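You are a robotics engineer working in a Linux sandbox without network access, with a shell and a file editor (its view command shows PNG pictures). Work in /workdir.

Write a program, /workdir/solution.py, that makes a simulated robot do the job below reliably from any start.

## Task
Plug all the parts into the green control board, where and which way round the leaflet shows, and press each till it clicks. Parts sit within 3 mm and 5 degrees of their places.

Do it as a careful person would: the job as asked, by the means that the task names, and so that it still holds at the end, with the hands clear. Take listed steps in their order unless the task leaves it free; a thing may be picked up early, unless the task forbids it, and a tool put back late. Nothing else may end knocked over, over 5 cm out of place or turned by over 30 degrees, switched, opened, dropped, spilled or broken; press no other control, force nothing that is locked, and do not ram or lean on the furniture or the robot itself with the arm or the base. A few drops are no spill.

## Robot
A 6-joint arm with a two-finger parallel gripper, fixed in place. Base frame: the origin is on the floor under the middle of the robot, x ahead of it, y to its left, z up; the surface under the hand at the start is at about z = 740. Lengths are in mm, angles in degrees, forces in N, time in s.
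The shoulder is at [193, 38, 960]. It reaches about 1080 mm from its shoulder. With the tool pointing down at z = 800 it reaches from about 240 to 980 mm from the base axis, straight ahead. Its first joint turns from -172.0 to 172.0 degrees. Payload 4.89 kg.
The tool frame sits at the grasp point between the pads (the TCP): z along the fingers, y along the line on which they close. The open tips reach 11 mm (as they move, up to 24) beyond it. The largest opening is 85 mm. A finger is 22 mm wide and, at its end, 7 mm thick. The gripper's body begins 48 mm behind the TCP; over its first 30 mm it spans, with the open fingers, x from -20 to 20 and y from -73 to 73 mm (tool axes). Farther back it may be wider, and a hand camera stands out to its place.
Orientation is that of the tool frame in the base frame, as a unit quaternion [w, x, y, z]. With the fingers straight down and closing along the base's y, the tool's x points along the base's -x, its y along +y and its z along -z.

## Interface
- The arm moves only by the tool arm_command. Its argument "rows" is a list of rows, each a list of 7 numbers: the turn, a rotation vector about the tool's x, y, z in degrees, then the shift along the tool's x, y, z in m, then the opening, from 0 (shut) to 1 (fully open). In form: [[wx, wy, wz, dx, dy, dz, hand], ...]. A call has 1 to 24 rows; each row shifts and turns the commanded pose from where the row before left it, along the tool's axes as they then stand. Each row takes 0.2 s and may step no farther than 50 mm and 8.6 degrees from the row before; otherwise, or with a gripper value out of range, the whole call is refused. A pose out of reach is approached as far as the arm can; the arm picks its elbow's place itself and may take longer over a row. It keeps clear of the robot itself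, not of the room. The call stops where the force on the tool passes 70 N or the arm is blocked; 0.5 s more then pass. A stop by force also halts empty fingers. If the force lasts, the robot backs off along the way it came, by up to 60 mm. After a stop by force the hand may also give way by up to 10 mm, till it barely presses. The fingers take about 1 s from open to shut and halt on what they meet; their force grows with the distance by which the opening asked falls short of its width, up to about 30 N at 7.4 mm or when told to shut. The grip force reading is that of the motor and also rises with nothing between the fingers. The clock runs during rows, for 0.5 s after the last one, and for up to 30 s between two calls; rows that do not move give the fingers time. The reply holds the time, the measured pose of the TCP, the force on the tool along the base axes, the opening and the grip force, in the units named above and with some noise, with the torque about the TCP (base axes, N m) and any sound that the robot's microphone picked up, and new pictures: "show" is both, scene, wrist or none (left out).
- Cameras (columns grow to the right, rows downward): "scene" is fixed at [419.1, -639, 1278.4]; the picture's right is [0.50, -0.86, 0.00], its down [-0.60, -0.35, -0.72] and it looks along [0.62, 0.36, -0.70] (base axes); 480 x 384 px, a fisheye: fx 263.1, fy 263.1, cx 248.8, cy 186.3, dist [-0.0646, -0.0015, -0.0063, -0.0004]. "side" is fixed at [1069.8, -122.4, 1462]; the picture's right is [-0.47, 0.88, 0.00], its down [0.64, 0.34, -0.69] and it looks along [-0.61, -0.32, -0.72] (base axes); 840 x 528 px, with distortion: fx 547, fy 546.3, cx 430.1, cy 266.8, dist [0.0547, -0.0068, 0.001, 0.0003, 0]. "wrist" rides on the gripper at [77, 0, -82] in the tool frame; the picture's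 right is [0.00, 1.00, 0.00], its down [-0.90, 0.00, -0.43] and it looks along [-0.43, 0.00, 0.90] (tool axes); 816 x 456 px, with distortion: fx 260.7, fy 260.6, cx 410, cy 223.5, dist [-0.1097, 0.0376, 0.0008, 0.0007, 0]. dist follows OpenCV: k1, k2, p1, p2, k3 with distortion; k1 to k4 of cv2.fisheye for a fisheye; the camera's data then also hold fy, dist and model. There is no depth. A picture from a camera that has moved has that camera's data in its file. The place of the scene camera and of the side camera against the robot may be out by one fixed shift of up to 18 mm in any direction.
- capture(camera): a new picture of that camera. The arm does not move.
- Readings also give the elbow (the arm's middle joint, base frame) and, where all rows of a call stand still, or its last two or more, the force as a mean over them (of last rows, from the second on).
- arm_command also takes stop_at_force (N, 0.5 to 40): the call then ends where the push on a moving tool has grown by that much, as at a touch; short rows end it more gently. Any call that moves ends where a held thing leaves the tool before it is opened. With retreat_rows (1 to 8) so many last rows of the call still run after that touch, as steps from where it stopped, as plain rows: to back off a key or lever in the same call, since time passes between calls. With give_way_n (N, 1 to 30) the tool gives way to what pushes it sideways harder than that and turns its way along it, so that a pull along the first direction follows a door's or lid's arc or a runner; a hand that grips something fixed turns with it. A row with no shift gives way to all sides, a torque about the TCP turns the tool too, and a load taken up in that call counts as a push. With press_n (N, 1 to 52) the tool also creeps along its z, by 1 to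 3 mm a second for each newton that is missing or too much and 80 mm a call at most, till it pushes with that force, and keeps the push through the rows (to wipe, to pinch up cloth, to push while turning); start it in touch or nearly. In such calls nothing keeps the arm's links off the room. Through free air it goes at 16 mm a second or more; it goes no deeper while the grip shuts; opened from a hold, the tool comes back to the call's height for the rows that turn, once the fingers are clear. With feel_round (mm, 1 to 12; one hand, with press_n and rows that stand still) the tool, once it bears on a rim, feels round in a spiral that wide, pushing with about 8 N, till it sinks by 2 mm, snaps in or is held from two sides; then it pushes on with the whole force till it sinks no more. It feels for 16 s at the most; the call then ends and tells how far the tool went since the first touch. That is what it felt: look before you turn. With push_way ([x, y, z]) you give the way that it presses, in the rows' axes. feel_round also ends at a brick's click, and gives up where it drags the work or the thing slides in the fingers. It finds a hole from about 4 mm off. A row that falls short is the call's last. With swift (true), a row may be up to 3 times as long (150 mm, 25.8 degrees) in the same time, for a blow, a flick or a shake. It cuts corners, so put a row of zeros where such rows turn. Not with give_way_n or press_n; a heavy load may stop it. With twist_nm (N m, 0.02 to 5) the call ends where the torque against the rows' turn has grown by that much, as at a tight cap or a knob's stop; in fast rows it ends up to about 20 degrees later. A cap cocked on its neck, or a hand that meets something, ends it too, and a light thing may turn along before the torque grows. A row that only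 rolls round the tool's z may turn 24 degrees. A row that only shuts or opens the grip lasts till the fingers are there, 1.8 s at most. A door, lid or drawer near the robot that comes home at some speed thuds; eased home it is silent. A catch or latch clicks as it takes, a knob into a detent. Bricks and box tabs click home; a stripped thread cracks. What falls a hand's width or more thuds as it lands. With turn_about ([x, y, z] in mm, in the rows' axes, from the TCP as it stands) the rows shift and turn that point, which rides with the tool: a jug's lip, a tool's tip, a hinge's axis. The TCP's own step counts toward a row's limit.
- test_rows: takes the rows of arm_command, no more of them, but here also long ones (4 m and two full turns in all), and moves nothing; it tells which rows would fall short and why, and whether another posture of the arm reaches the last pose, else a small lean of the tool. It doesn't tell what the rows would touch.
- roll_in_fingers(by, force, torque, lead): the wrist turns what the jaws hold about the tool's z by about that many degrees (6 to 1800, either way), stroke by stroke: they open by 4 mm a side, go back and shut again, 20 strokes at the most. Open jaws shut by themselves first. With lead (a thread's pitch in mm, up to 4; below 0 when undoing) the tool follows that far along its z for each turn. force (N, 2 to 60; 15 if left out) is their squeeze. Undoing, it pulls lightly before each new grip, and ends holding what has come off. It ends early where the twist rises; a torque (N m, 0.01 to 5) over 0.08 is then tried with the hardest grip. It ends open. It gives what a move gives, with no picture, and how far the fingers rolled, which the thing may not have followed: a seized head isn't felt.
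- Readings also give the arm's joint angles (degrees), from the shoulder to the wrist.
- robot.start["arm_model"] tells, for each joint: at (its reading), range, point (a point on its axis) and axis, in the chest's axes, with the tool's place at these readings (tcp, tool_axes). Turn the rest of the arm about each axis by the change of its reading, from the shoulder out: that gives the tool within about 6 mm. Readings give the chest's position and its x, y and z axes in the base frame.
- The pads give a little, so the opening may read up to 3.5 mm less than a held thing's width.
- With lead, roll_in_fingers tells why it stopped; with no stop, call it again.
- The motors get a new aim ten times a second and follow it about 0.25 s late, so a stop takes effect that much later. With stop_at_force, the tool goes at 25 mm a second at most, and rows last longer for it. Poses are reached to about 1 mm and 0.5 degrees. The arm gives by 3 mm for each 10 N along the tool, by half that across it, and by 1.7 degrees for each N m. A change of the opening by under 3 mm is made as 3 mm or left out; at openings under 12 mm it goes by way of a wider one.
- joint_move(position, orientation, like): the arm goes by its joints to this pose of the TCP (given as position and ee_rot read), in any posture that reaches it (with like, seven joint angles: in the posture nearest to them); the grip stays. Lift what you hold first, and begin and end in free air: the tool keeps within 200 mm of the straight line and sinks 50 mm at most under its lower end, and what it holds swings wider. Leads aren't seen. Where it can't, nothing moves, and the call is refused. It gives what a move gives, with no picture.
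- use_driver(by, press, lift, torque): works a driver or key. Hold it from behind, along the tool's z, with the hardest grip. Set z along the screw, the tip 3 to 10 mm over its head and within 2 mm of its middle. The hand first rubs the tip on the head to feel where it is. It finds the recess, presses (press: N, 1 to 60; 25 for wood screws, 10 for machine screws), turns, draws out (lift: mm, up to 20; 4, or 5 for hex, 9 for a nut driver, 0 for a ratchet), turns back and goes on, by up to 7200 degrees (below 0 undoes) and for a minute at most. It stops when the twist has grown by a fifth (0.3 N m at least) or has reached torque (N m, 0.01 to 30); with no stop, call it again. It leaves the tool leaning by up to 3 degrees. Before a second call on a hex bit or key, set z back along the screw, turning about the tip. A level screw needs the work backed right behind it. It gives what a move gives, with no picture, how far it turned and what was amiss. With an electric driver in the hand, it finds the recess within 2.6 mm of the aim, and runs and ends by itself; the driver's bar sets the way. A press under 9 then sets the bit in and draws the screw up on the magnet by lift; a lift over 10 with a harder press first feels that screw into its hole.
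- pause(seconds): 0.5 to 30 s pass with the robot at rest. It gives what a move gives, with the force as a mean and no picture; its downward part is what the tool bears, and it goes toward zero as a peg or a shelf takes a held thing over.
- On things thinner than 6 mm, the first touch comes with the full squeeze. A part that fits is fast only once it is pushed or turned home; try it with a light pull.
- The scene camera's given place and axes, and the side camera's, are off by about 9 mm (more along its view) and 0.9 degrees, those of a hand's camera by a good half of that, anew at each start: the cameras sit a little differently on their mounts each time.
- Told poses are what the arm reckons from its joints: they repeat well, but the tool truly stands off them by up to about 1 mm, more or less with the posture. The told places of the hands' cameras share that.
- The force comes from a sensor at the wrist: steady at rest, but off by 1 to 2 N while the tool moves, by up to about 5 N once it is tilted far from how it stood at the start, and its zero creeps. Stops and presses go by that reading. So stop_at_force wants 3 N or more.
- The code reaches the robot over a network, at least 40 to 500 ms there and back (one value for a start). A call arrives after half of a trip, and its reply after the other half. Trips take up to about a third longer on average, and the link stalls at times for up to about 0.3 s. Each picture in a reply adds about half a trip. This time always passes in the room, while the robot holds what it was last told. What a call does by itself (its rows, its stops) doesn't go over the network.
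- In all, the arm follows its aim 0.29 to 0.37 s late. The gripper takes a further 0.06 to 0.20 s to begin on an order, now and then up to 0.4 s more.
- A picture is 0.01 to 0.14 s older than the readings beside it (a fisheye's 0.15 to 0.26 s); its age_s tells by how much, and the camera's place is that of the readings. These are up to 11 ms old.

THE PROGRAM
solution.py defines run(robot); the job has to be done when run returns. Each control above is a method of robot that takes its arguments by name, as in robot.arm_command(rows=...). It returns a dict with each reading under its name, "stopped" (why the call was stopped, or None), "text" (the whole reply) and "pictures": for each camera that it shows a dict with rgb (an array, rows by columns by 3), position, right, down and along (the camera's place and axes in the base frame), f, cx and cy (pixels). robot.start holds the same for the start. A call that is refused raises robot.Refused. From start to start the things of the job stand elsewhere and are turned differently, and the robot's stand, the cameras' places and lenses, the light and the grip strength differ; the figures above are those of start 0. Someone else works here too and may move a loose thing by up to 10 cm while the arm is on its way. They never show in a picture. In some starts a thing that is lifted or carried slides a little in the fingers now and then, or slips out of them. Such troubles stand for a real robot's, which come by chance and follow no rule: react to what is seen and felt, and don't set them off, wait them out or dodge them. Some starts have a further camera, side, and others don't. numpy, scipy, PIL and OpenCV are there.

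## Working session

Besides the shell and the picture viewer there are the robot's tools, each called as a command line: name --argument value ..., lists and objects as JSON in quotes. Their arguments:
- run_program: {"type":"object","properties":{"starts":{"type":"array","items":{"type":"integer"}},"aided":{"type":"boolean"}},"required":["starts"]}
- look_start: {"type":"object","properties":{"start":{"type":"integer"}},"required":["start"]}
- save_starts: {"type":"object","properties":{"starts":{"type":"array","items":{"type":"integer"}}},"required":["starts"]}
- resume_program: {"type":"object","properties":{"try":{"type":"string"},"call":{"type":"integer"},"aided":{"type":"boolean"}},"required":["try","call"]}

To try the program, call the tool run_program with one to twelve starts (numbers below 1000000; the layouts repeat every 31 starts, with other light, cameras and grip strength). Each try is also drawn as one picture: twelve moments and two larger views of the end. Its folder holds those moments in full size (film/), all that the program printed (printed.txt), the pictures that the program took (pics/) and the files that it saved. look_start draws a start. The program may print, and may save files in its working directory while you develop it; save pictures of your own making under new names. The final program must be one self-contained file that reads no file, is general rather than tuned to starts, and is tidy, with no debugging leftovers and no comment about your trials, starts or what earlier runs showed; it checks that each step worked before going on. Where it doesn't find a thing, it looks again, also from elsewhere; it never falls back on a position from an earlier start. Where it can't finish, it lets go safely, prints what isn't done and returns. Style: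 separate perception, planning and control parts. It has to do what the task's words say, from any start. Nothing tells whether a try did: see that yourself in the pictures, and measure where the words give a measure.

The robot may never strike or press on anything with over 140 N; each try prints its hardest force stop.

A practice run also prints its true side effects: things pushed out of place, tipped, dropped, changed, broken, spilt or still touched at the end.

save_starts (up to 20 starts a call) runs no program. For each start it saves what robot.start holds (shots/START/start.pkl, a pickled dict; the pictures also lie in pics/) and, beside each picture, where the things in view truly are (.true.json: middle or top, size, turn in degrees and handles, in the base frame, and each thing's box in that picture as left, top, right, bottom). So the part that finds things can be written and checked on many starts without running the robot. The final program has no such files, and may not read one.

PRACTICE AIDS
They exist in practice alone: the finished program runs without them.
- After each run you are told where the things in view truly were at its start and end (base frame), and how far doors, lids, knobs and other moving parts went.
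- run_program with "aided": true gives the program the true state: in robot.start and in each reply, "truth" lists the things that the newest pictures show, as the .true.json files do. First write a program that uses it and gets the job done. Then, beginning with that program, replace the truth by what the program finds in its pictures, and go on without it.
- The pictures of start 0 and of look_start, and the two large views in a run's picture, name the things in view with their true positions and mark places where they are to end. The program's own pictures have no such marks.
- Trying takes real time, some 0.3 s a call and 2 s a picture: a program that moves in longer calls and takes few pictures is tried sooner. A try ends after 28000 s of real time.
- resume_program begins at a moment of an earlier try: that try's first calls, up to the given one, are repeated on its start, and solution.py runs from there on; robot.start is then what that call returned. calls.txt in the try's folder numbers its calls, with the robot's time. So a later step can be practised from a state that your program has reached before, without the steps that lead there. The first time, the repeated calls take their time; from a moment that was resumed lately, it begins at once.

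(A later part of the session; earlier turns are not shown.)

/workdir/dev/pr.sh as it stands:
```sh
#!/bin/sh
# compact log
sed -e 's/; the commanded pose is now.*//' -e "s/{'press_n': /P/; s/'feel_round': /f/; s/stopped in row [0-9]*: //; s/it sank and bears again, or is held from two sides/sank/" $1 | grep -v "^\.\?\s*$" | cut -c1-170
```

run_program --starts '[0,3,5,1]' --aided true

```text
start 0: the program ran to its end; ended at 344 s after 156 calls; force stops 0; side effects: none; picture: runs/014_start0/film.png
truly, at the start (base frame, mm): carrier board middle [656.0, -517.0, 759.0], turned -173.0 degrees; processor module middle [451.0, -514.0, 749.0], turned 1.0 degrees; motor driver middle [385.0, -300.0, 751.0], turned 58.0 degrees; motor driver middle [448.0, -558.0, 751.0], turned 5.0 degrees; radio module middle [632.0, -294.0, 749.0], turned -60.0 degrees; relay middle [499.0, -564.0, 748.0], turned -149.0 degrees; relay middle [455.0, -349.0, 748.0], turned -121.0 degrees; terminal block middle [425.0, -420.0, 746.0], turned -64.0 degrees; terminal block middle [829.0, -357.0, 746.0], turned -14.0 degrees; blade fuse middle [481.0, -425.0, 743.0], turned 94.0 degrees; display module middle [845.0, -512.0, 749.0], turned 103.0 degrees; buzzer middle [428.0, -298.0, 749.0], turned 80.0 degrees; distance sensor middle [790.0, -291.0, 747.0], turned -137.0 degrees; speed knob middle [462.0, -608.0, 748.0], turned -5.0 degrees; yellow plug middle [180.0, -366.0, 766.0], turned 0.0 degrees; blue plug middle [180.0, -406.0, 766.0], turned 0.0 degrees
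truly, at the end (base frame, mm): carrier board middle [656.0, -517.0, 759.0], turned -173.0 degrees; processor module middle [670.0, -515.0, 767.0], turned -173.0 degrees; motor driver middle [616.0, -521.0, 768.0], turned -173.0 degrees; motor driver middle [578.0, -526.0, 768.0], turned -173.0 degrees; radio module middle [632.0, -294.0, 749.0], turned -60.0 degrees; relay middle [499.0, -564.0, 748.0], turned -149.0 degrees; relay middle [455.0, -349.0, 748.0], turned -121.0 degrees; terminal block middle [425.0, -420.0, 746.0], turned -64.0 degrees; terminal block middle [829.0, -357.0, 746.0], turned -14.0 degrees; blade fuse middle [481.0, -425.0, 743.0], turned 94.0 degrees; display module middle [845.0, -512.0, 749.0], turned 103.0 degrees; buzzer middle [428.0, -298.0, 749.0], turned 80.0 degrees; distance sensor middle [790.0, -291.0, 747.0], turned -137.0 degrees; speed knob middle [462.0, -608.0, 748.0], turned -5.0 degrees; parts holder middle [640.0, -356.0, 748.0], turned -180.0 degrees; yellow lead middle [283.0, -346.0, 748.0]
                                                                                                                                                                                                                                                                                                                                                                                                                                                                                                                                                                                                                                                                                                                                                                                                                                                                                                                                                                                                                                                                                                                                                                                                                                                                                                                                                                                         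                                                                                                                                                                                                                                                                                                                                                                                                                                                                                                                                                                                                                                                                                                                                                                                                                                                                                                                                                                                                                                                                                                                                                                                 
mem MB 420
cpu 69
DONE 3

start 3: the program ran to its end; ended at 491 s after 218 calls; force stops 0; side effects: none; picture: runs/014_start3/film.png
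truly, at the start (base frame, mm): carrier board middle [446.0, 640.0, 759.0], turned -90.0 degrees; processor module middle [445.0, 841.0, 749.0], turned 35.0 degrees; motor driver middle [397.0, 786.0, 751.0], turned -161.0 degrees; motor driver middle [309.0, 443.0, 751.0], turned 6.0 degrees; radio module middle [294.0, 785.0, 749.0], turned -139.0 degrees; relay middle [228.0, 608.0, 748.0], turned 87.0 degrees; relay middle [221.0, 654.0, 748.0], turned -172.0 degrees; terminal block middle [272.0, 500.0, 746.0], turned 22.0 degrees; terminal block middle [245.0, 725.0, 746.0], turned 116.0 degrees; blade fuse middle [286.0, 849.0, 743.0], turned 138.0 degrees; display module middle [225.0, 814.0, 749.0], turned 161.0 degrees; buzzer middle [492.0, 788.0, 749.0], turned -89.0 degrees; distance sensor middle [422.0, 475.0, 747.0], turned 97.0 degrees; speed knob middle [506.0, 465.0, 748.0], turned -26.0 degrees; parts holder middle [306.0, 640.0, 748.0], turned -90.0 degrees; blue lead middle [376.0, 282.0, 748.0]
truly, at the end (base frame, mm): carrier board middle [446.0, 639.0, 759.0], turned -90.0 degrees; processor module middle [446.0, 653.0, 767.0], turned -90.0 degrees; motor driver middle [446.0, 561.0, 768.0], turned -90.0 degrees; motor driver middle [446.0, 599.0, 768.0], turned -90.0 degrees; radio module middle [294.0, 785.0, 749.0], turned -139.0 degrees; relay middle [228.0, 608.0, 748.0], turned 87.0 degrees; relay middle [221.0, 654.0, 748.0], turned -172.0 degrees; terminal block middle [272.0, 500.0, 746.0], turned 22.0 degrees; terminal block middle [245.0, 725.0, 746.0], turned 116.0 degrees; blade fuse middle [286.0, 849.0, 743.0], turned 138.0 degrees; display module middle [248.0, 769.0, 749.0], turned 141.0 degrees; buzzer middle [492.0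, 788.0, 749.0], turned -89.0 degrees; distance sensor middle [422.0, 475.0, 747.0], turned 97.0 degrees; speed knob middle [506.0, 465.0, 748.0], turned -26.0 degrees; parts holder middle [306.0, 640.0, 748.0], turned -90.0 degrees; control board leaflet middle [676.0, 632.0, 873.0], turned -93.0 degrees
                                                                                                                                                                                                                                                                                                                                                                                                                                                                                                                                                                                                                                                                                                                                                                                                                                                                                                                                                                                                                                                                                                                                                                                                                                                                                                                                                                                                                                                                                                                                                                                                                                                                                                                                                                                                                                                                                                                                                                                                                                                                                                                                                                             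                                                                                                                                                                                                                                                                                                                                                                                            
mem MB 439
cpu 106
DONE 3

start 5: the program ran to its end; ended at 732 s after 322 calls; force stops 0; side effects: none; picture: runs/014_start5/film.png
truly, at the start (base frame, mm): carrier board middle [690.0, -534.0, 759.0], turned -179.0 degrees; processor module middle [717.0, -344.0, 749.0], turned 23.0 degrees; motor driver middle [443.0, -380.0, 751.0], turned -146.0 degrees; motor driver middle [642.0, -355.0, 751.0], turned -176.0 degrees; radio module middle [837.0, -404.0, 749.0], turned 84.0 degrees; relay middle [505.0, -691.0, 748.0], turned 39.0 degrees; relay middle [821.0, -348.0, 748.0], turned -98.0 degrees; terminal block middle [504.0, -523.0, 746.0], turned 59.0 degrees; terminal block middle [489.0, -347.0, 746.0], turned 53.0 degrees; blade fuse middle [899.0, -395.0, 743.0], turned -94.0 degrees; display module middle [845.0, -564.0, 749.0], turned 96.0 degrees; buzzer middle [855.0, -467.0, 749.0], turned -131.0 degrees; distance sensor middle [537.0, -407.0, 747.0], turned 120.0 degrees; speed knob middle [562.0, -653.0, 748.0], turned 16.0 degrees; blue plug middle [230.0, -496.0, 766.0], turned 0.0 degrees; blue plug middle [230.0, -456.0, 766.0], turned 0.0 degrees
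truly, at the end (base frame, mm): carrier board middle [690.0, -534.0, 759.0], turned -179.0 degrees; processor module middle [704.0, -534.0, 767.0], turned -180.0 degrees; motor driver middle [612.0, -535.0, 768.0], turned -180.0 degrees; motor driver middle [650.0, -535.0, 768.0], turned -180.0 degrees; radio module middle [764.0, -533.0, 771.0], turned -179.0 degrees; relay middle [505.0, -691.0, 748.0], turned 39.0 degrees; relay middle [648.0, -583.0, 769.0], turned 0.0 degrees; terminal block middle [504.0, -523.0, 746.0], turned 59.0 degrees; terminal block middle [489.0, -347.0, 746.0], turned 53.0 degrees; blade fuse middle [899.0, -395.0, 743.0], turned -94.0 degrees; display module middle [845.0, -564.0, 749.0], turned 96.0 degrees; buzzer middle [855.0, -467.0, 749.0], turned -131.0 degrees; distance sensor middle [537.0, -407.0, 747.0], turned 120.0 degrees; speed knob middle [562.0, -653.0, 748.0], turned 16.0 degrees; red lead middle [333.0, -636.0, 748.0]; control board leaflet middle [672.0, -826.0, 873.0], turned -179.0 degrees
                                                                                                                                                                                                                                                                                                                                                                                                                                                                                                                                                                                                                                                                                                                                                                                                                                                                                                                                                                                                                                                                                                                                                                                                                                                                                                                                                                                        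                                                                                                                                                                                                                                                                                                                                                                                                                                                                                                                                                                                                                                                                                                                                                                                                                                                                                                                                                                                                                                                                                                                                                                                 
mem MB 437
cpu 128
DONE 5

start 1: the program ran to its end; ended at 1177 s after 523 calls; force stops 0; side effects: none; picture: runs/014_start1/film.png
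truly, at the start (base frame, mm): carrier board middle [600.0, -492.0, 759.0], turned -179.0 degrees; processor module middle [768.0, -605.0, 749.0], turned -46.0 degrees; motor driver middle [418.0, -616.0, 751.0], turned 49.0 degrees; motor driver middle [451.0, -423.0, 751.0], turned -32.0 degrees; radio module middle [747.0, -305.0, 749.0], turned 104.0 degrees; relay middle [699.0, -615.0, 748.0], turned 177.0 degrees; relay middle [391.0, -427.0, 748.0], turned -79.0 degrees; terminal block middle [790.0, -457.0, 746.0], turned -144.0 degrees; terminal block middle [373.0, -366.0, 746.0], turned 162.0 degrees; blade fuse middle [561.0, -307.0, 743.0], turned 81.0 degrees; display module middle [778.0, -395.0, 749.0], turned 180.0 degrees; buzzer middle [515.0, -288.0, 749.0], turned -6.0 degrees; distance sensor middle [628.0, -336.0, 749.0], turned 49.0 degrees; speed knob middle [426.0, -566.0, 748.0], turned -103.0 degrees; parts holder middle [581.0, -369.0, 748.0], turned -180.0 degrees; yellow lead middle [233.0, -346.0, 748.0]
truly, at the end (base frame, mm): carrier board middle [600.0, -492.0, 759.0], turned -179.0 degrees; processor module middle [615.0, -492.0, 767.0], turned -179.0 degrees; motor driver middle [522.0, -494.0, 768.0], turned -178.0 degrees; motor driver middle [560.0, -493.0, 768.0], turned -179.0 degrees; radio module middle [674.0, -490.0, 771.0], turned -179.0 degrees; relay middle [523.0, -542.0, 769.0], turned 1.0 degrees; relay middle [559.0, -541.0, 769.0], turned 1.0 degrees; terminal block middle [637.0, -539.0, 768.0], turned 1.0 degrees; terminal block middle [677.0, -538.0, 768.0], turned 1.0 degrees; blade fuse middle [598.0, -540.0, 767.0], turned 1.0 degrees; display module middle [627.0, -447.0, 767.0], turned -179.0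 degrees; buzzer middle [677.0, -444.0, 766.0], turned -40.0 degrees; distance sensor middle [529.0, -448.0, 772.0], turned -179.0 degrees; speed knob middle [577.0, -446.0, 774.0], turned -26.0 degrees; parts holder middle [581.0, -369.0, 748.0], turned -180.0 degrees; control board leaflet middle [598.0, -768.0, 873.0], turned 177.0 degrees
                                                                                                                                                                                                                                                                                                                                                                                                                                                                                                                                                                                                                                                                                                                                                                                                                                                                                                                                                                                                                                                                                                                                                                                                                                                                                                                                                                                                                                                                                                                                                                                                                                                                                                                                                                                                                                                                                                                                                                                                                                                                                                                                       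                                                                                                                                                                                                                                                                                                                                                                                                                                 
mem MB 430
cpu 157
DONE 13
```

```bash
cd /workdir; for s in 0 3; do dev/pr.sh runs/014_start$s/printed.txt | sed -n '/== radio/,$p' | head -24| cut -c1-140; done;  dev/pr.sh runs/014_start5/printed.txt | tail -32 | cut -c1-140
```

```text
== radio module call 126 t 273.4 loose 10 cpu 54
  v28 study radio module [ev 2095 c 0.83 o 0.76 q 0.63 f 0.45] up [0. 1. 0.] moved 0.92
radio module: there is no way to grasp it
  v30 study radio module [ev 1946 c 0.84 o 0.79 q 0.66 f 0.45] up [0. 1. 0.] moved 0.10
radio module: there is no way to grasp it
  v32 study radio module [ev 1838 c 0.83 o 0.78 q 0.65 f 0.46] up [0. 1. 0.] moved 0.37
radio module: there is no way to grasp it
  v34 study radio module [ev 1860 c 0.79 o 0.82 q 0.65 f 0.45] up [0. 1. 0.] moved 0.33
radio module: there is no way to grasp it
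  v36 study radio module [ev 1801 c 0.82 o 0.79 q 0.64 f 0.43] up [0. 1. 0.] moved 0.52
radio module: there is no way to grasp it
  v38 study radio module [ev 1515 c 0.75 o 0.78 q 0.58 f 0.51] up [0. 1. 0.] moved 0.06
radio module: there is no way to grasp it
mem MB 420
cpu 69
DONE 3
== radio module call 115 t 239.5 loose 10 cpu 48
  v27 study radio module [ev 2096 c 0.80 o 0.84 q 0.67 f 0.39] up [-0.  1.  0.] moved 0.82
  v29 study blade fuse [ev 1065 c 0.77 o 0.86 q 0.66 f 0.69] up [-0.  1.  0.] moved 0.80
  v31 study display module [ev -4622 c 0.26 o 0.02 q 0.01 f 0.06] up [0. 0. 1.] moved 1.05
  v33 study terminal block [ev 1323 c 0.61 o 0.80 q 0.49 f 0.53] up [ 0.    1.   -0.01] moved 0.75
  v33 found display module [247.85 769.37 749.69] [ev 2288 c 0.67 o 0.74 q 0.50 f 0.27]
  v33 found buzzer [269.96 749.11 750.37] [ev 427 c 0.75 o 0.30 q 0.22 f 0.40]
radio module: there is no way to grasp it
  v35 study radio module [ev 2018 c 0.84 o 0.78 q 0.65 f 0.45] up [-0.  1.  0.] moved 0.13
  v35 gone buzzer [269.96 749.11 750.37]
  v37 study display module [ev 3096 c 0.73 o 0.80 q 0.59 f 0.33] up [0. 0. 1.] moved 0.24
  v39 study blade fuse [ev 1065 c 0.77 o 0.81 q 0.62 f 0.74] up [0. 1. 0.] moved 0.27
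  v41 study terminal block [ev 1551 c 0.69 o 0.77 q 0.54 f 0.63] up [ 0.    1.   -0.01] moved 0.19
radio module: there is no way to grasp it
  v43 study radio module [ev 2015 c 0.85 o 0.73 q 0.62 f 0.42] up [0. 1. 0.] moved 0.20
  v45 study display module [ev 3867 c 0.79 o 0.87 q 0.68 f 0.31] up [0. 0. 1.] moved 0.12
  v47 study blade fuse [ev 1036 c 0.76 o 0.88 q 0.67 f 0.70] up [0. 1. 0.] moved 0.28
  v49 study terminal block [ev 1433 c 0.66 o 0.83 q 0.55 f 0.71] up [-0.    1.   -0.01] moved 0.10
radio module: there is no way to grasp it
  v51 study radio module [ev 2027 c 0.85 o 0.77 q 0.66 f 0.44] up [0. 1. 0.] moved 0.40
  v53 study display module [ev 3887 c 0.79 o 0.88 q 0.69 f 0.30] up [0. 0. 1.] moved 0.13
  v55 study blade fuse [ev 1042 c 0.75 o 0.87 q 0.66 f 0.76] up [-0.  1.  0.] moved 0.23
  v57 study terminal block [ev 1445 c 0.66 o 0.82 q 0.54 f 0.71] up [ 0.    1.   -0.01] moved 0.19
radio module: there is no way to grasp it
  v60 plan relay socket [18.79] [1.74] [2.33] lean 50.00 then 40.00 tips 5.06
  v61 confirm [ 0.   -0.21  0.   -0.3   0.   -1.26] [ev 1513 c 0.71 o 0.79 q 0.56 f 0.40]
  v61 touch 5.06 None
  v61 grip 18.70 18.79 [-1.8, 0.1, 0.2] [-0.34  0.09 -0.41  0.37 -0.11  0.56]
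  v62 TRUE-held d(tool) [-0.56  0.22 -3.1 ] tilt 90 vs 90.0 yaw -97.0 vs -98.3
  v63 TRUE-held d(tool) [ 0.49 -0.53 -2.69] tilt 1 vs 0.5 yaw 0.0 vs 0.6
  v63 in hand 0.00 [0. 0. 0.] 0.80283576 down [ 0.65 -0.01  0.76]
  v63 board [-0.06  0.02  0.85  1.29] 4
   #262 t584.4 P20.0} heard=snap went=None F=[-2.0, 3.5, 18.8] w=18.7 :: None
  v63 pressed relay True part in seat frame [ 0.03  0.19  0.36 -0.77 -0.43 -3.49]
== relay call 266 t 590.9 loose 8 cpu 92
  v65 study relay [ev 1472 c 0.62 o 0.64 q 0.40 f 0.40] up [-0.  1.  0.] moved 1.37
  v67 study speed knob [ev 1421 c 0.77 o 0.84 q 0.65 f 0.40] up [-0.06 -0.08  1.  ] moved 2.64
relay: there is no way to grasp it
  v69 study relay [ev 1492 c 0.63 o 0.66 q 0.42 f 0.40] up [0. 1. 0.] moved 0.12
  v71 study speed knob [ev 1422 c 0.77 o 0.85 q 0.65 f 0.40] up [-0.05 -0.07  1.  ] moved 0.46
relay: there is no way to grasp it
  v73 study relay [ev 1493 c 0.63 o 0.65 q 0.41 f 0.40] up [-0.  1.  0.] moved 0.17
  v75 study speed knob [ev 1404 c 0.76 o 0.87 q 0.66 f 0.40] up [-0.05 -0.09  0.99] moved 0.42
relay: there is no way to grasp it
  v77 study relay [ev 1514 c 0.64 o 0.66 q 0.42 f 0.40] up [-0.  1.  0.] moved 0.19
  v79 study speed knob [ev 1417 c 0.76 o 0.84 q 0.63 f 0.40] up [-0.08 -0.13  0.99] moved 0.58
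relay: there is no way to grasp it
  v81 study relay [ev 1518 c 0.64 o 0.67 q 0.43 f 0.40] up [0. 1. 0.] moved 0.18
  v83 study speed knob [ev 1414 c 0.76 o 0.82 q 0.63 f 0.40] up [-0.05 -0.08  1.  ] moved 0.87
relay: there is no way to grasp it
  v85 study relay [ev 1491 c 0.63 o 0.64 q 0.40 f 0.40] up [0. 1. 0.] moved 0.12
  v87 study speed knob [ev 1395 c 0.77 o 0.86 q 0.66 f 0.40] up [-0.07 -0.08  0.99] moved 0.37
relay: there is no way to grasp it
mem MB 437
cpu 128
DONE 5
```

```bash
cd /workdir && dev/pr.sh runs/014_start1/printed.txt | grep -vE "confirm|touch .* None|grip|board \[|P20.0. heard=snap|TRUE" | cut -c1-150 | tail -n +14; grep -h "pressed" runs/014_start[035]/printed.txt
```

```text
  v11 found buzzer [ 515.7  -287.5   748.13] [ev 665 c 0.70 o 0.81 q 0.57 f 0.40]
  v12 found blade fuse [ 561.8  -306.31  742.03] [ev 859 c 0.60 o 0.92 q 0.55 f 0.67]
== processor module call 30 t 102.6 loose 13 cpu 39
  v14 study processor module [ev 2086 c 0.51 o 0.69 q 0.35 f 0.38] up [ 0. -0.  1.] moved 0.38
  v14 plan processor module socket [19.69] [0.52] [0.41] lean 5.00 then 5.00 tips 8.82
  v17 in hand 0.00 [0. 0. 0.] 0.60608107 down [0.09 0.   1.  ]
  v17 enter [0.02 0.04 4.45]
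   #55 t165.3 P10.0} heard=snap went=None F=[-3.2, 1.2, 10.1] w=19.5 :: None
  v17 pressed processor module True part in seat frame [ 0.06 -0.08 -0.22  0.07 -0.04 -0.34]
== motor driver call 58 t 170.7 loose 12 cpu 46
  v19 study motor driver [ev 688 c 0.61 o 0.77 q 0.47 f 0.58] up [-0. -0.  1.] moved 0.25
  v19 plan motor driver socket [17.8] [0.5] [0.26] lean 0.00 then 0.00 tips 7.54
motor driver: the part isn't where it was seen
  v22 study motor driver [ev -843 c 0.62 o 0.00 q 0.00 f 0.10] up [-0. -0.  1.] moved 0.00
  v24 study motor driver [ev 657 c 0.69 o 0.82 q 0.56 f 0.70] up [ 0. -0.  1.] moved 0.30
  v24 plan motor driver socket [17.8] [0.5] [0.26] lean 0.00 then 0.00 tips 7.54
  v27 in hand 0.00 [0.69 0.   0.5 ] 0.78629977 down [0. 0. 1.]
  v27 enter [-0.65  0.44  3.87]
   #92 t248.7 P10.0} heard=None went=None F=[-3.0, 1.8, 10.1] w=16.8 :: None
  v27 pressed motor driver True part in seat frame [-0.12  0.02 -0.19 -0.66  0.39 -0.23]
== motor driver call 97 t 257.9 loose 10 cpu 57
  v28 found motor driver [ 358.41 -538.24  750.43] [ev 545 c 0.55 o 0.50 q 0.28 f 0.39]
  v30 study motor driver [ev 645 c 0.61 o 0.77 q 0.47 f 0.74] up [-0. -0.  1.] moved 1.04
  v30 plan motor driver socket [17.8] [0.5] [0.26] lean 0.00 then 0.00 tips 7.54
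  v33 in hand 0.00 [0. 0. 0.] 0.85186875 down [ 0.   -0.01  1.  ]
  v33 enter [-0.22 -0.43  3.61]
   #122 t309.8 P10.0} heard=None went=None F=[-0.4, -0.9, 10.2] w=18.0 :: None
  v33 pressed motor driver True part in seat frame [ 0.12  0.   -0.05 -0.41  0.04 -0.49]
== radio module call 127 t 319.4 loose 10 cpu 61
  v35 study radio module [ev 1588 c 0.76 o 0.84 q 0.64 f 0.43] up [0. 1. 0.] moved 0.36
  v35 plan radio module bench [29.7] [1.56] [2.39] lean 25.00 then 65.00 tips 0.60
  v38 in hand 0.00 [0. 0. 0.] 0.80007225 down [-0.9  -0.01  0.43]
  v38 set down bench 0.49
  v40 study radio module [ev 1148 c 0.52 o 0.64 q 0.33 f 0.40] up [-0.  0.  1.] moved 0.42
  v40 plan radio module socket [17.8] [0.41] [0.23] lean 5.00 then 5.00 tips 8.34
  v43 in hand 0.00 [0. 0. 0.] 0.6548611 down [0.09 0.   1.  ]
  v43 enter [0.25 0.26 3.97]
   #174 t426.0 P10.0} heard=snap went=None F=[-0.6, 1.9, 9.8] w=18.0 :: None
  v43 pressed radio module True part in seat frame [ 0.07 -0.   -0.33  0.15  0.29 -0.33]
== relay call 177 t 431.3 loose 9 cpu 71
  v45 study relay [ev 1893 c 0.80 o 0.89 q 0.71 f 0.40] up [-0.  1.  0.] moved 0.83
  v45 plan relay socket [18.79] [1.74] [2.33] lean 50.00 then 40.00 tips 5.06
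  v48 in hand 0.00 [1.21 0.   0.89] 0.7644658 down [0.63 0.   0.77]
  v48 enter [-0.46 -0.43  2.93]
   #203 t489.5 P10.0} heard=None went=None F=[-3.2, -1.8, 10.2] w=18.9 :: None
  v48 pressed relay True part in seat frame [ 0.07 -0.1  -0.42 -0.36 -0.79  1.66]
== relay call 208 t 499.1 loose 8 cpu 80
  v50 study relay [ev 1876 c 0.82 o 0.85 q 0.69 f 0.40] up [-0.  1.  0.] moved 0.29
  v50 plan relay socket [18.79] [1.32] [1.43] lean 45.00 then 45.00 tips 2.51
  v53 in hand 0.00 [0. 0. 0.] 0.85736054 down [0.71 0.   0.71]
  v53 pressed relay True part in seat frame [-0.02 -0.04 -0.44 -0.44  0.17 -0.6 ]
== terminal block call 239 t 564.7 loose 7 cpu 84
  v55 study terminal block [ev 1549 c 0.69 o 0.72 q 0.50 f 0.72] up [ 0.    1.   -0.01] moved 0.47
  v55 plan terminal block socket [20.59] [1.38] [1.12] lean 55.55 then 35.00 tips 0.60
  v56 touch 0.60 -0.20
  v58 in hand 2.00 [2.16 0.   1.54] 0.76220167 down [0.57 0.   0.82]
  v58 enter [ 0.15 -0.41  7.16]
   #270 t631.5 P10.0} heard=None went=None F=[-2.6, -1.7, 9.3] w=20.7 :: None
  v58 pressed terminal block True part in seat frame [-0.02  0.2  -0.2  -0.11 -0.62  1.05]
== terminal block call 275 t 640.8 loose 6 cpu 93
  v60 study terminal block [ev 1538 c 0.68 o 0.82 q 0.55 f 0.70] up [ 0.    1.   -0.01] moved 0.37
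  v60 plan terminal block socket [20.59] [2.01] [3.16] lean 40.55 then 50.00 tips 2.17
  v61 touch 2.17 0.30
  v63 in hand 0.00 [0. 0. 0.] 0.5997416 down [-0.76  0.    0.64]
  v63 enter [0.26 0.19 4.66]
   #303 t700.5 P10.0} heard=None went=None F=[-3.1, -3.9, 10.5] w=21.3 :: None
  v63 pressed terminal block True part in seat frame [ 0.24  0.06 -0.31  0.06  0.72 -0.75]
== blade fuse call 308 t 709.7 loose 5 cpu 101
  v65 study blade fuse [ev 1014 c 0.73 o 0.92 q 0.67 f 0.83] up [0. 1. 0.] moved 0.51
  v65 plan blade fuse socket [18.79] [5.19] [3.12] lean 45.00 then 45.00 tips 0.60
  v68 in hand 0.00 [0.4 0.  0.3] 0.72364515 down [0.7  0.01 0.71]
  v68 enter [-0.57 -0.39  8.99]
   #335 t766.9 P10.0} heard=None went=None F=[-2.5, -2.2, 9.1] w=18.9 :: None
  v68 enter [-0.17 -0.6   4.09]
   #336 t772.0 P10.0, f3.0} heard=None went=[-0.1, -0.7, -0.2] F=[-0.7, -3.3, 0.0] w=18.9 :: sank
  v68 pressed blade fuse False part in seat frame [ 0.82  0.73 -0.68 -0.12  0.36  4.22]
  v69 in hand 0.00 [0.4 0.  0.3] 0.7861219 down [0.7  0.   0.71]
  v69 enter [-0.19  0.1   6.25]
   #346 t788.8 P10.0} heard=None went=None F=[-3.2, -2.9, 8.7] w=18.9 :: None
  v69 enter [-0.29 -0.1   3.45]
   #347 t794.6 P10.0, f3.0} heard=None went=[-0.3, 0.5, -0.4] F=[0.2, -3.8, -0.2] w=18.9 :: sank
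  v69 pressed blade fuse True part in seat frame [ 0.54  1.02 -0.72 -0.28 -0.46 -1.03]
== display module call 352 t 803.8 loose 4 cpu 111
  v71 study display module [ev 3284 c 0.74 o 0.88 q 0.65 f 0.47] up [0. 0. 1.] moved 0.25
  v71 plan display module socket [39.6] [0.52] [0.2] lean 0.00 then 0.00 tips 8.50
  v74 in hand 0.00 [0. 0. 0.] 0.9311027 down [-0.  0.  1.]
  v74 enter [-0.52 -0.04  4.64]
   #376 t855.5 P10.0} heard=None went=None F=[-3.7, 1.4, 9.5] w=39.9 :: None
  v74 enter [-0.41  0.26  4.44]
   #377 t862.9 P10.0, f3.0} heard=None went=[-0.3, 0.0, -3.2] F=[-0.1, -0.7, 0.7] w=39.9 :: sank
  v74 pressed display module True part in seat frame [ 0.4  -0.41  0.16 -0.08  0.48 -0.37]
== buzzer call 382 t 872.1 loose 3 cpu 121
  v76 study buzzer [ev 1118 c 0.87 o 0.86 q 0.75 f 0.40] up [ 0. -0.  1.] moved 0.57
  v76 plan buzzer socket [18.72] [1.11] [0.55] lean 0.00 then 0.00 tips 6.94
  v79 in hand 0.00 [0. 0. 0.] 0.5505972 down [-0.01  0.    1.  ]
  v79 pressed buzzer True part in seat frame [-0.04 -0.08  0.28 -0.07  0.02 -0.76]
== distance sensor call 408 t 926.1 loose 2 cpu 128
  v81 study distance sensor [ev 3514 c 0.77 o 0.86 q 0.66 f 0.47] up [-0.14  0.98  0.11] moved 20.19
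  v81 plan distance sensor socket [44.99] [1.43] [2.15] lean 49.39 then 35.00 tips 3.44
   #426 t966.4 {} heard=None went=None F=[0.7, 0.6, -0.6] w=14.7 :: the held thing left the tool
distance sensor: the part has slipped out of the fingers
  v86 found distance sensor [ 715.58 -302.13  752.63] [ev 716 c 0.66 o 0.77 q 0.51 f 0.73]
  v88 study distance sensor [ev 801 c 0.73 o 0.73 q 0.53 f 0.70] up [ 0.    0.17 -0.99] moved 0.24
  v88 plan distance sensor bench [44.99] [1.37] [3.55] lean 30.20 then 50.00 tips 2.63
  v91 in hand 0.00 [0. 0. 0.] 0.7259784 down [-0.77  0.    0.64]
  v91 set down bench -0.47
  v93 study distance sensor [ev 4226 c 0.86 o 0.84 q 0.73 f 0.56] up [-0.  1. -0.] moved 0.68
  v93 plan distance sensor socket [44.99] [0.74] [1.53] lean 40.00 then 50.00 tips 0.60
  v94 touch 0.60 0.19
  v96 in hand 0.00 [0. 0. 0.] 0.685057 down [-0.77  0.    0.64]
  v96 pressed distance sensor True part in seat frame [-0.14 -0.17 -0.35 -0.16  0.46 -1.23]
== speed knob call 484 t 1092.8 loose 1 cpu 146
  v98 study speed knob [ev 1455 c 0.81 o 0.77 q 0.62 f 0.40] up [ 0. -0.  1.] moved 0.93
  v98 plan speed knob socket [19.22] [0.85] [0.42] lean 0.00 then 0.00 tips 4.43
  v101 in hand 0.00 [0. 0. 0.] 0.4067688 down [-0. -0.  1.]
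  v101 enter [-0.81  0.47 11.17]
   #509 t1145.1 P10.0} heard=None went=None F=[-2.8, 1.6, 11.1] w=18.9 :: None
  v101 enter [-0.81  0.47 11.07]
   #510 t1149.9 P10.0, f3.0} heard=None went=[-1.6, 0.4, -9.2] F=[-1.1, -1.1, 0.8] w=18.9 :: sank
  v101 pressed speed knob True part in seat frame [0.35 0.87 0.39 0.34 0.2  0.37]
  v102 refind [ 0.06 -0.02 -0.11  0.34] 10
  v105 inspect processor module [ev 1348 c 0.54 o 0.58 q 0.31 f 0.48]
  v105 inspect motor driver [ev 133 c 0.52 o 0.57 q 0.30 f 0.71]
  v105 inspect motor driver [ev 178 c 0.57 o 0.61 q 0.35 f 0.66]
  v105 inspect radio module [ev 235 c 0.56 o 0.63 q 0.35 f 0.40]
  v105 inspect relay [ev 1218 c 0.60 o 0.80 q 0.48 f 0.40]
  v105 inspect relay [ev 1400 c 0.79 o 0.83 q 0.65 f 0.40]
  v105 inspect terminal block [ev 140 c 0.62 o 0.76 q 0.47 f 0.64]
  v105 inspect terminal block [ev 105 c 0.63 o 0.75 q 0.48 f 0.67]
  v105 inspect blade fuse [ev 483 c 0.57 o 0.83 q 0.47 f 0.40]
  v105 inspect display module [ev 389 c 0.49 o 0.80 q 0.40 f 0.40]
  v105 inspect buzzer [ev -106 c 0.67 o 0.71 q 0.47 f 0.40]
  v105 inspect distance sensor [ev 578 c 0.56 o 0.70 q 0.39 f 0.59]
  v105 inspect speed knob [ev 1209 c 0.61 o 0.88 q 0.54 f 0.40]
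mem MB 430
cpu 157
DONE 13
  v16 pressed processor module True part in seat frame [ 0.11  0.1  -0.14 -0.03  0.19 -0.24]
  v21 pressed motor driver True part in seat frame [ 0.23  0.13 -0.25  0.25 -0.13 -0.28]
  v26 pressed motor driver True part in seat frame [ 0.16  0.56 -0.23  0.   -0.26 -0.97]
  v15 pressed processor module True part in seat frame [ 0.23 -0.01  0.2   0.43  0.17 -0.12]
  v20 pressed motor driver True part in seat frame [ 0.    0.04 -0.05  0.02 -0.08 -0.42]
  v25 pressed motor driver True part in seat frame [ 0.32  1.34  0.39  0.74  0.42 -1.07]
  v31 pressed processor module True part in seat frame [ 0.23  0.09 -0.08 -0.53 -0.08 -0.62]
  v36 pressed motor driver True part in seat frame [ 0.23 -0.47 -0.7  -0.99 -0.79 -0.03]
  v41 pressed motor driver True part in seat frame [-0.   -0.12 -0.11  0.52 -0.14 -0.11]
  v56 pressed radio module True part in seat frame [ 0.23 -0.18  0.2   0.64  0.14  1.55]
  v63 pressed relay True part in seat frame [ 0.03  0.19  0.36 -0.77 -0.43 -3.49]
```

```bash
cd /workdir && ls && wc -l src/*.py dev/*.py && cat build.sh mk.sh && cat src/0_head.py src/a_geometry.py
```

```text
build.sh
dev
mk.sh
pics
runs
shots
solution.py
src
start0
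truthlist.py
    25 src/0_head.py
   212 src/a_geometry.py
   264 src/b_models.py
   788 src/c_perception.py
   462 src/d_planning.py
   706 src/e_control.py
    61 dev/ba.py
    87 dev/base.py
    97 dev/core0.py
    31 dev/dbg.py
    15 dev/e1.py
    39 dev/fit1.py
    24 dev/fit2.py
    16 dev/fit3.py
    26 dev/fit4.py
    14 dev/fit5.py
    22 dev/fit6.py
    14 dev/fit7.py
  2457 dev/lib.py
    13 dev/m_all.py
    11 dev/m_survey.py
     8 dev/show1.py
    15 dev/show2.py
    13 dev/show3.py
    15 dev/show4.py
    49 dev/spy.py
    15 dev/stats.py
    24 dev/t1.py
    16 dev/t10.py
    18 dev/t11.py
    12 dev/t12.py
    14 dev/t2.py
     9 dev/t3.py
    13 dev/t4.py
    20 dev/t5.py
     8 dev/t6.py
    36 dev/t7.py
    11 dev/t8.py
    24 dev/t9.py
    16 dev/tcol.py
    22 dev/tplan.py
     8 dev/v1.py
     7 dev/v2.py
    12 dev/v3.py
    16 dev/v4.py
    12 dev/v5.py
    16 dev/v6.py
    11 dev/v7.py
    33 dev/xp.py
  5857 total
#!/bin/sh
cd /workdir; cat src/0_head.py src/[a-z]_*.py > ${1:-dev/lib.py}
#!/bin/sh
cd /workdir; ./build.sh; cat dev/lib.py dev/spy.py dev/$1.py > solution.py; python3 -c "import ast;ast.parse(open('solution.py').read())"
"""Plug the thirteen parts into the control board, in the order and the way round of the leaflet.

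The parts of this file build on each other from top to bottom:

  Geometry    poses, convex solids and the camera's lens
  Models      the parts, the board, the holder, the leaflet and the hand, as solids
  Perception  finds those models in pictures of the wrist camera, and calibrates that camera
  Planning    arm kinematics, grasps, regrasps, viewpoints and paths
  Control     moves the arm, and carries out the job with a check after every step

Lengths are in mm and angles in degrees. A pose is a 4 x 4 matrix.
"""

from collections import Counter
from dataclasses import dataclass, field, replace
from functools import cache, cached_property
from itertools import product

import cv2
import numpy as np
from numpy.linalg import norm
from scipy.spatial import ConvexHull
from scipy.spatial.transform import Rotation


# ======================================================================================
# Geometry: poses, convex solids, the camera
# ======================================================================================

UP = np.array([0.0, 0.0, 1.0])


def pose(rotation, position=(0, 0, 0)):
    out = np.eye(4)
    out[:3, :3], out[:3, 3] = rotation, position
    return out


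def shift(x=0.0, y=0.0, z=0.0):
    return pose(np.eye(3), (x, y, z))


def turn(axis, degrees):
    """A turn about "x", "y" or "z"; a stack of poses for an array of angles."""
    i, j = {"x": (1, 2), "y": (2, 0), "z": (0, 1)}[axis]
    angles = np.radians(degrees)
    out = np.tile(np.eye(4), (*np.shape(angles), 1, 1))
    out[..., i, i] = out[..., j, j] = np.cos(angles)
    out[..., j, i], out[..., i, j] = np.sin(angles), -np.sin(angles)
    return out


def turned_about(point, rotation):
    return shift(*point) @ rotation @ shift(*-np.asarray(point))


def twist(vector):
    """Pose from a rotation vector (degrees) followed by a shift (mm)."""
    return pose(cv2.Rodrigues(np.radians(np.asarray(vector[:3], float)))[0], vector[3:6])


def untwist(transform):
    angles = Rotation.from_matrix(transform[:3, :3]).as_rotvec()
    return np.r_[np.degrees(angles), transform[:3, 3]]


def inverse(transform):
    rotation = transform[:3, :3].T
    return pose(rotation, -rotation @ transform[:3, 3])


def apply(transform, points):
    return np.asarray(points, float) @ transform[:3, :3].T + transform[:3, 3]


def spread(transforms, points):
    """The points as each of several poses places them."""
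    return points @ transforms[:, :3, :3].transpose(0, 2, 1) + transforms[:, None, :3, 3]


def blend(start, end, share):
    """The pose that lies this share of the straight way from start to end."""
    return start @ twist(untwist(inverse(start) @ end) * share)


def gap(first, second):
    """Distance (mm) and angle (degrees) between two poses."""
    step = untwist(inverse(first) @ second)
    return norm(step[3:]), norm(step[:3])


def unit(vectors):
    vectors = np.asarray(vectors, float)
    return vectors / np.maximum(norm(vectors, axis=-1, keepdims=True), 1e-9)


def heading(vector):
    return float(np.degrees(np.arctan2(vector[1], vector[0])))


def angle_between(first, second):
    return np.degrees(np.arccos(np.clip((unit(first) * unit(second)).sum(-1), -1, 1)))


def solve_robustly(residuals, start, rounds=8, scale=2.0, exact=0):
    """Gauss-Newton on whitened residuals; but for the last exact ones, outliers count less."""
    values = np.array(start, float)
    for _ in range(rounds):
        error = residuals(values)
        jacobian = np.array([(residuals(values + 1e-3 * axis) - error) / 1e-3
                             for axis in np.eye(len(values))])
        weights = 1 / np.sqrt(1 + (error / scale) ** 2)
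        weights[len(weights) - exact:] = 1
        weighted = jacobian * weights
        step = np.linalg.solve(weighted @ jacobian.T + 1e-6 * np.eye(len(values)), -weighted @ error)
        values += step
        if np.abs(step).max() < 2e-3:
            break
    return values


class Solid:
    """A convex solid of one colour, spanned between two polygons with as many corners."""

    def __init__(self, lower, upper, colour):
        self.lower, self.upper = np.array(lower, float), np.array(upper, float)
        self.colour = colour
        self.corners = np.vstack([self.lower, self.upper])

    def moved(self, transform):
        return Solid(apply(transform, self.lower), apply(transform, self.upper), self.colour)

    def planes(self):
        lower, upper = self.lower, self.upper
        caps = [np.cross(ring[1] - ring[0], ring[2] - ring[1]) for ring in (lower, upper)]
        normals = unit(np.vstack([np.cross(np.roll(lower, -1, 0) - lower, upper - lower), *caps]))
        anchors = np.vstack([lower, lower[:1], upper[:1]])
        normals *= np.sign(((anchors - self.corners.mean(0)) * normals).sum(1))[:, None]
        return np.c_[normals, (normals * anchors).sum(1)]

    def edges(self):
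        starts = np.vstack([self.lower, self.upper, self.lower])
        ends = np.vstack([np.roll(self.lower, -1, 0), np.roll(self.upper, -1, 0), self.upper])
        return starts, ends


def box(length, width, z0, z1, colour, x=0.0, y=0.0, taper=0.0):
    """An upright box; its lower face is drawn in by taper on every side (the upper if negative)."""
    signs = np.array([(-1, -1), (1, -1), (1, 1), (-1, 1)])
    rings = [np.c_[signs * (length / 2 - inset, width / 2 - inset) + (x, y), np.full(4, z)]
             for z, inset in ((z0, max(taper, 0)), (z1, max(-taper, 0)))]
    return Solid(*rings, colour)


def cylinder(diameter, z0, z1, colour, x=0.0, y=0.0, taper=0.0):
    sides = 20 if diameter > 8 else 10
    angles = (np.arange(sides) + 0.5) * 2 * np.pi / sides
    circle = np.c_[np.cos(angles), np.sin(angles)] * (1 + (np.pi / sides) ** 2 / 3)
    rings = [np.c_[circle * (diameter / 2 - inset) + (x, y), np.full(sides, z)]
             for z, inset in ((z0, max(taper, 0)), (z1, max(-taper, 0)))]
    return Solid(*rings, colour)


class Shape:
    """A union of convex solids that can be ray-cast and measured against."""

    def __init__(self, solids, spacing=1.3):
        self.solids, self.spacing = list(solids), spacing
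        planes = [solid.planes() for solid in self.solids]
        self.planes = np.vstack(planes).astype(np.float32)
        self.firsts = np.cumsum([0] + [len(p) for p in planes[:-1]])
        self.colours = np.array([COLOURS.index(solid.colour) for solid in self.solids])
        self.corners = np.vstack([solid.corners for solid in self.solids])
        self.low, self.high = self.corners.min(0), self.corners.max(0)
        self.middle = (self.low + self.high) / 2
        self.radius = norm(self.corners - self.middle, axis=1).max()

    @cached_property
    def edge_samples(self):
        """Points along all edges, and the edges' directions there."""
        points, tangents = [], []
        for solid in self.solids:
            for start, end in zip(*solid.edges()):
                count = int(round(norm(end - start) / self.spacing))
                shares = (np.arange(count) + 0.5) / max(count, 1)
                points.append(start + shares[:, None] * (end - start))
                tangents.append(np.tile(unit(end - start), (count, 1)))
        return np.vstack(points), np.vstack(tangents)

    def cast(self, origin, rays):
        """Distance to the first hit of each unit ray (inf if none), and the solid that it hits."""
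        slope = self.planes[:, :3] @ np.asarray(rays, np.float32).T
        slope[slope == 0] = 1e-9
        reach = (self.planes[:, 3] - self.planes[:, :3] @ np.float32(origin))[:, None] / slope
        enter = np.maximum.reduceat(np.where(slope < 0, reach, -np.inf), self.firsts)
        leave = np.minimum.reduceat(np.where(slope > 0, reach, np.inf), self.firsts)
        enter[(enter > leave) | (enter < 0)] = np.inf
        return enter.min(0), enter.argmin(0)

    def distance(self, points):
        """A lower bound of each point's distance from the shape; negative inside."""
        heights = self.planes[:, :3] @ np.asarray(points, np.float32).T - self.planes[:, 3:]
        return np.maximum.reduceat(heights, self.firsts).min(0)


class Lens:
    """Projection of a pinhole camera with OpenCV distortion, or of a fisheye."""

    def __init__(self, picture):
        self.focal = np.array([picture["f"], picture.get("fy", picture["f"])], float)
        self.centre = np.array([picture["cx"], picture["cy"]], float)
        self.dist = np.array(picture.get("dist", np.zeros(5)), float)
        self.fisheye = picture.get("model") == "fisheye"
        self.size = np.array(picture["rgb"].shape[1::-1])

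    def _distort(self, flat):
        r2 = (flat ** 2).sum(-1, keepdims=True)
        if self.fisheye:
            radius = np.sqrt(r2) + 1e-9
            angle = np.arctan(radius)
            return flat / radius * angle * np.polyval(np.r_[self.dist[3::-1], 1], angle ** 2)
        k1, k2, p1, p2, k3 = np.r_[self.dist, 0][:5]
        skew = 2 * (flat * (p2, p1)).sum(-1, keepdims=True)
        return flat * (1 + r2 * (k1 + r2 * (k2 + r2 * k3)) + skew) + r2 * (p2, p1)

    def project(self, points):
        """Pixels of points in camera axes; those behind or far aside land outside the picture."""
        flat = points[..., :2] / np.maximum(points[..., 2:], 1e-3)
        wide = (flat ** 2).sum(-1, keepdims=True) > (30 if self.fisheye else 4.5)
        return np.where(wide, -1e3, self._distort(np.clip(flat, -6, 6)) * self.focal + self.centre)

    def rays(self, pixels):
        target = (np.asarray(pixels, float) - self.centre) / self.focal
        flat = target.copy()
        for _ in range(12):
            flat += 0.8 * (target - self._distort(flat))
        return unit(np.concatenate([flat, np.ones_like(flat[..., :1])], -1))
```

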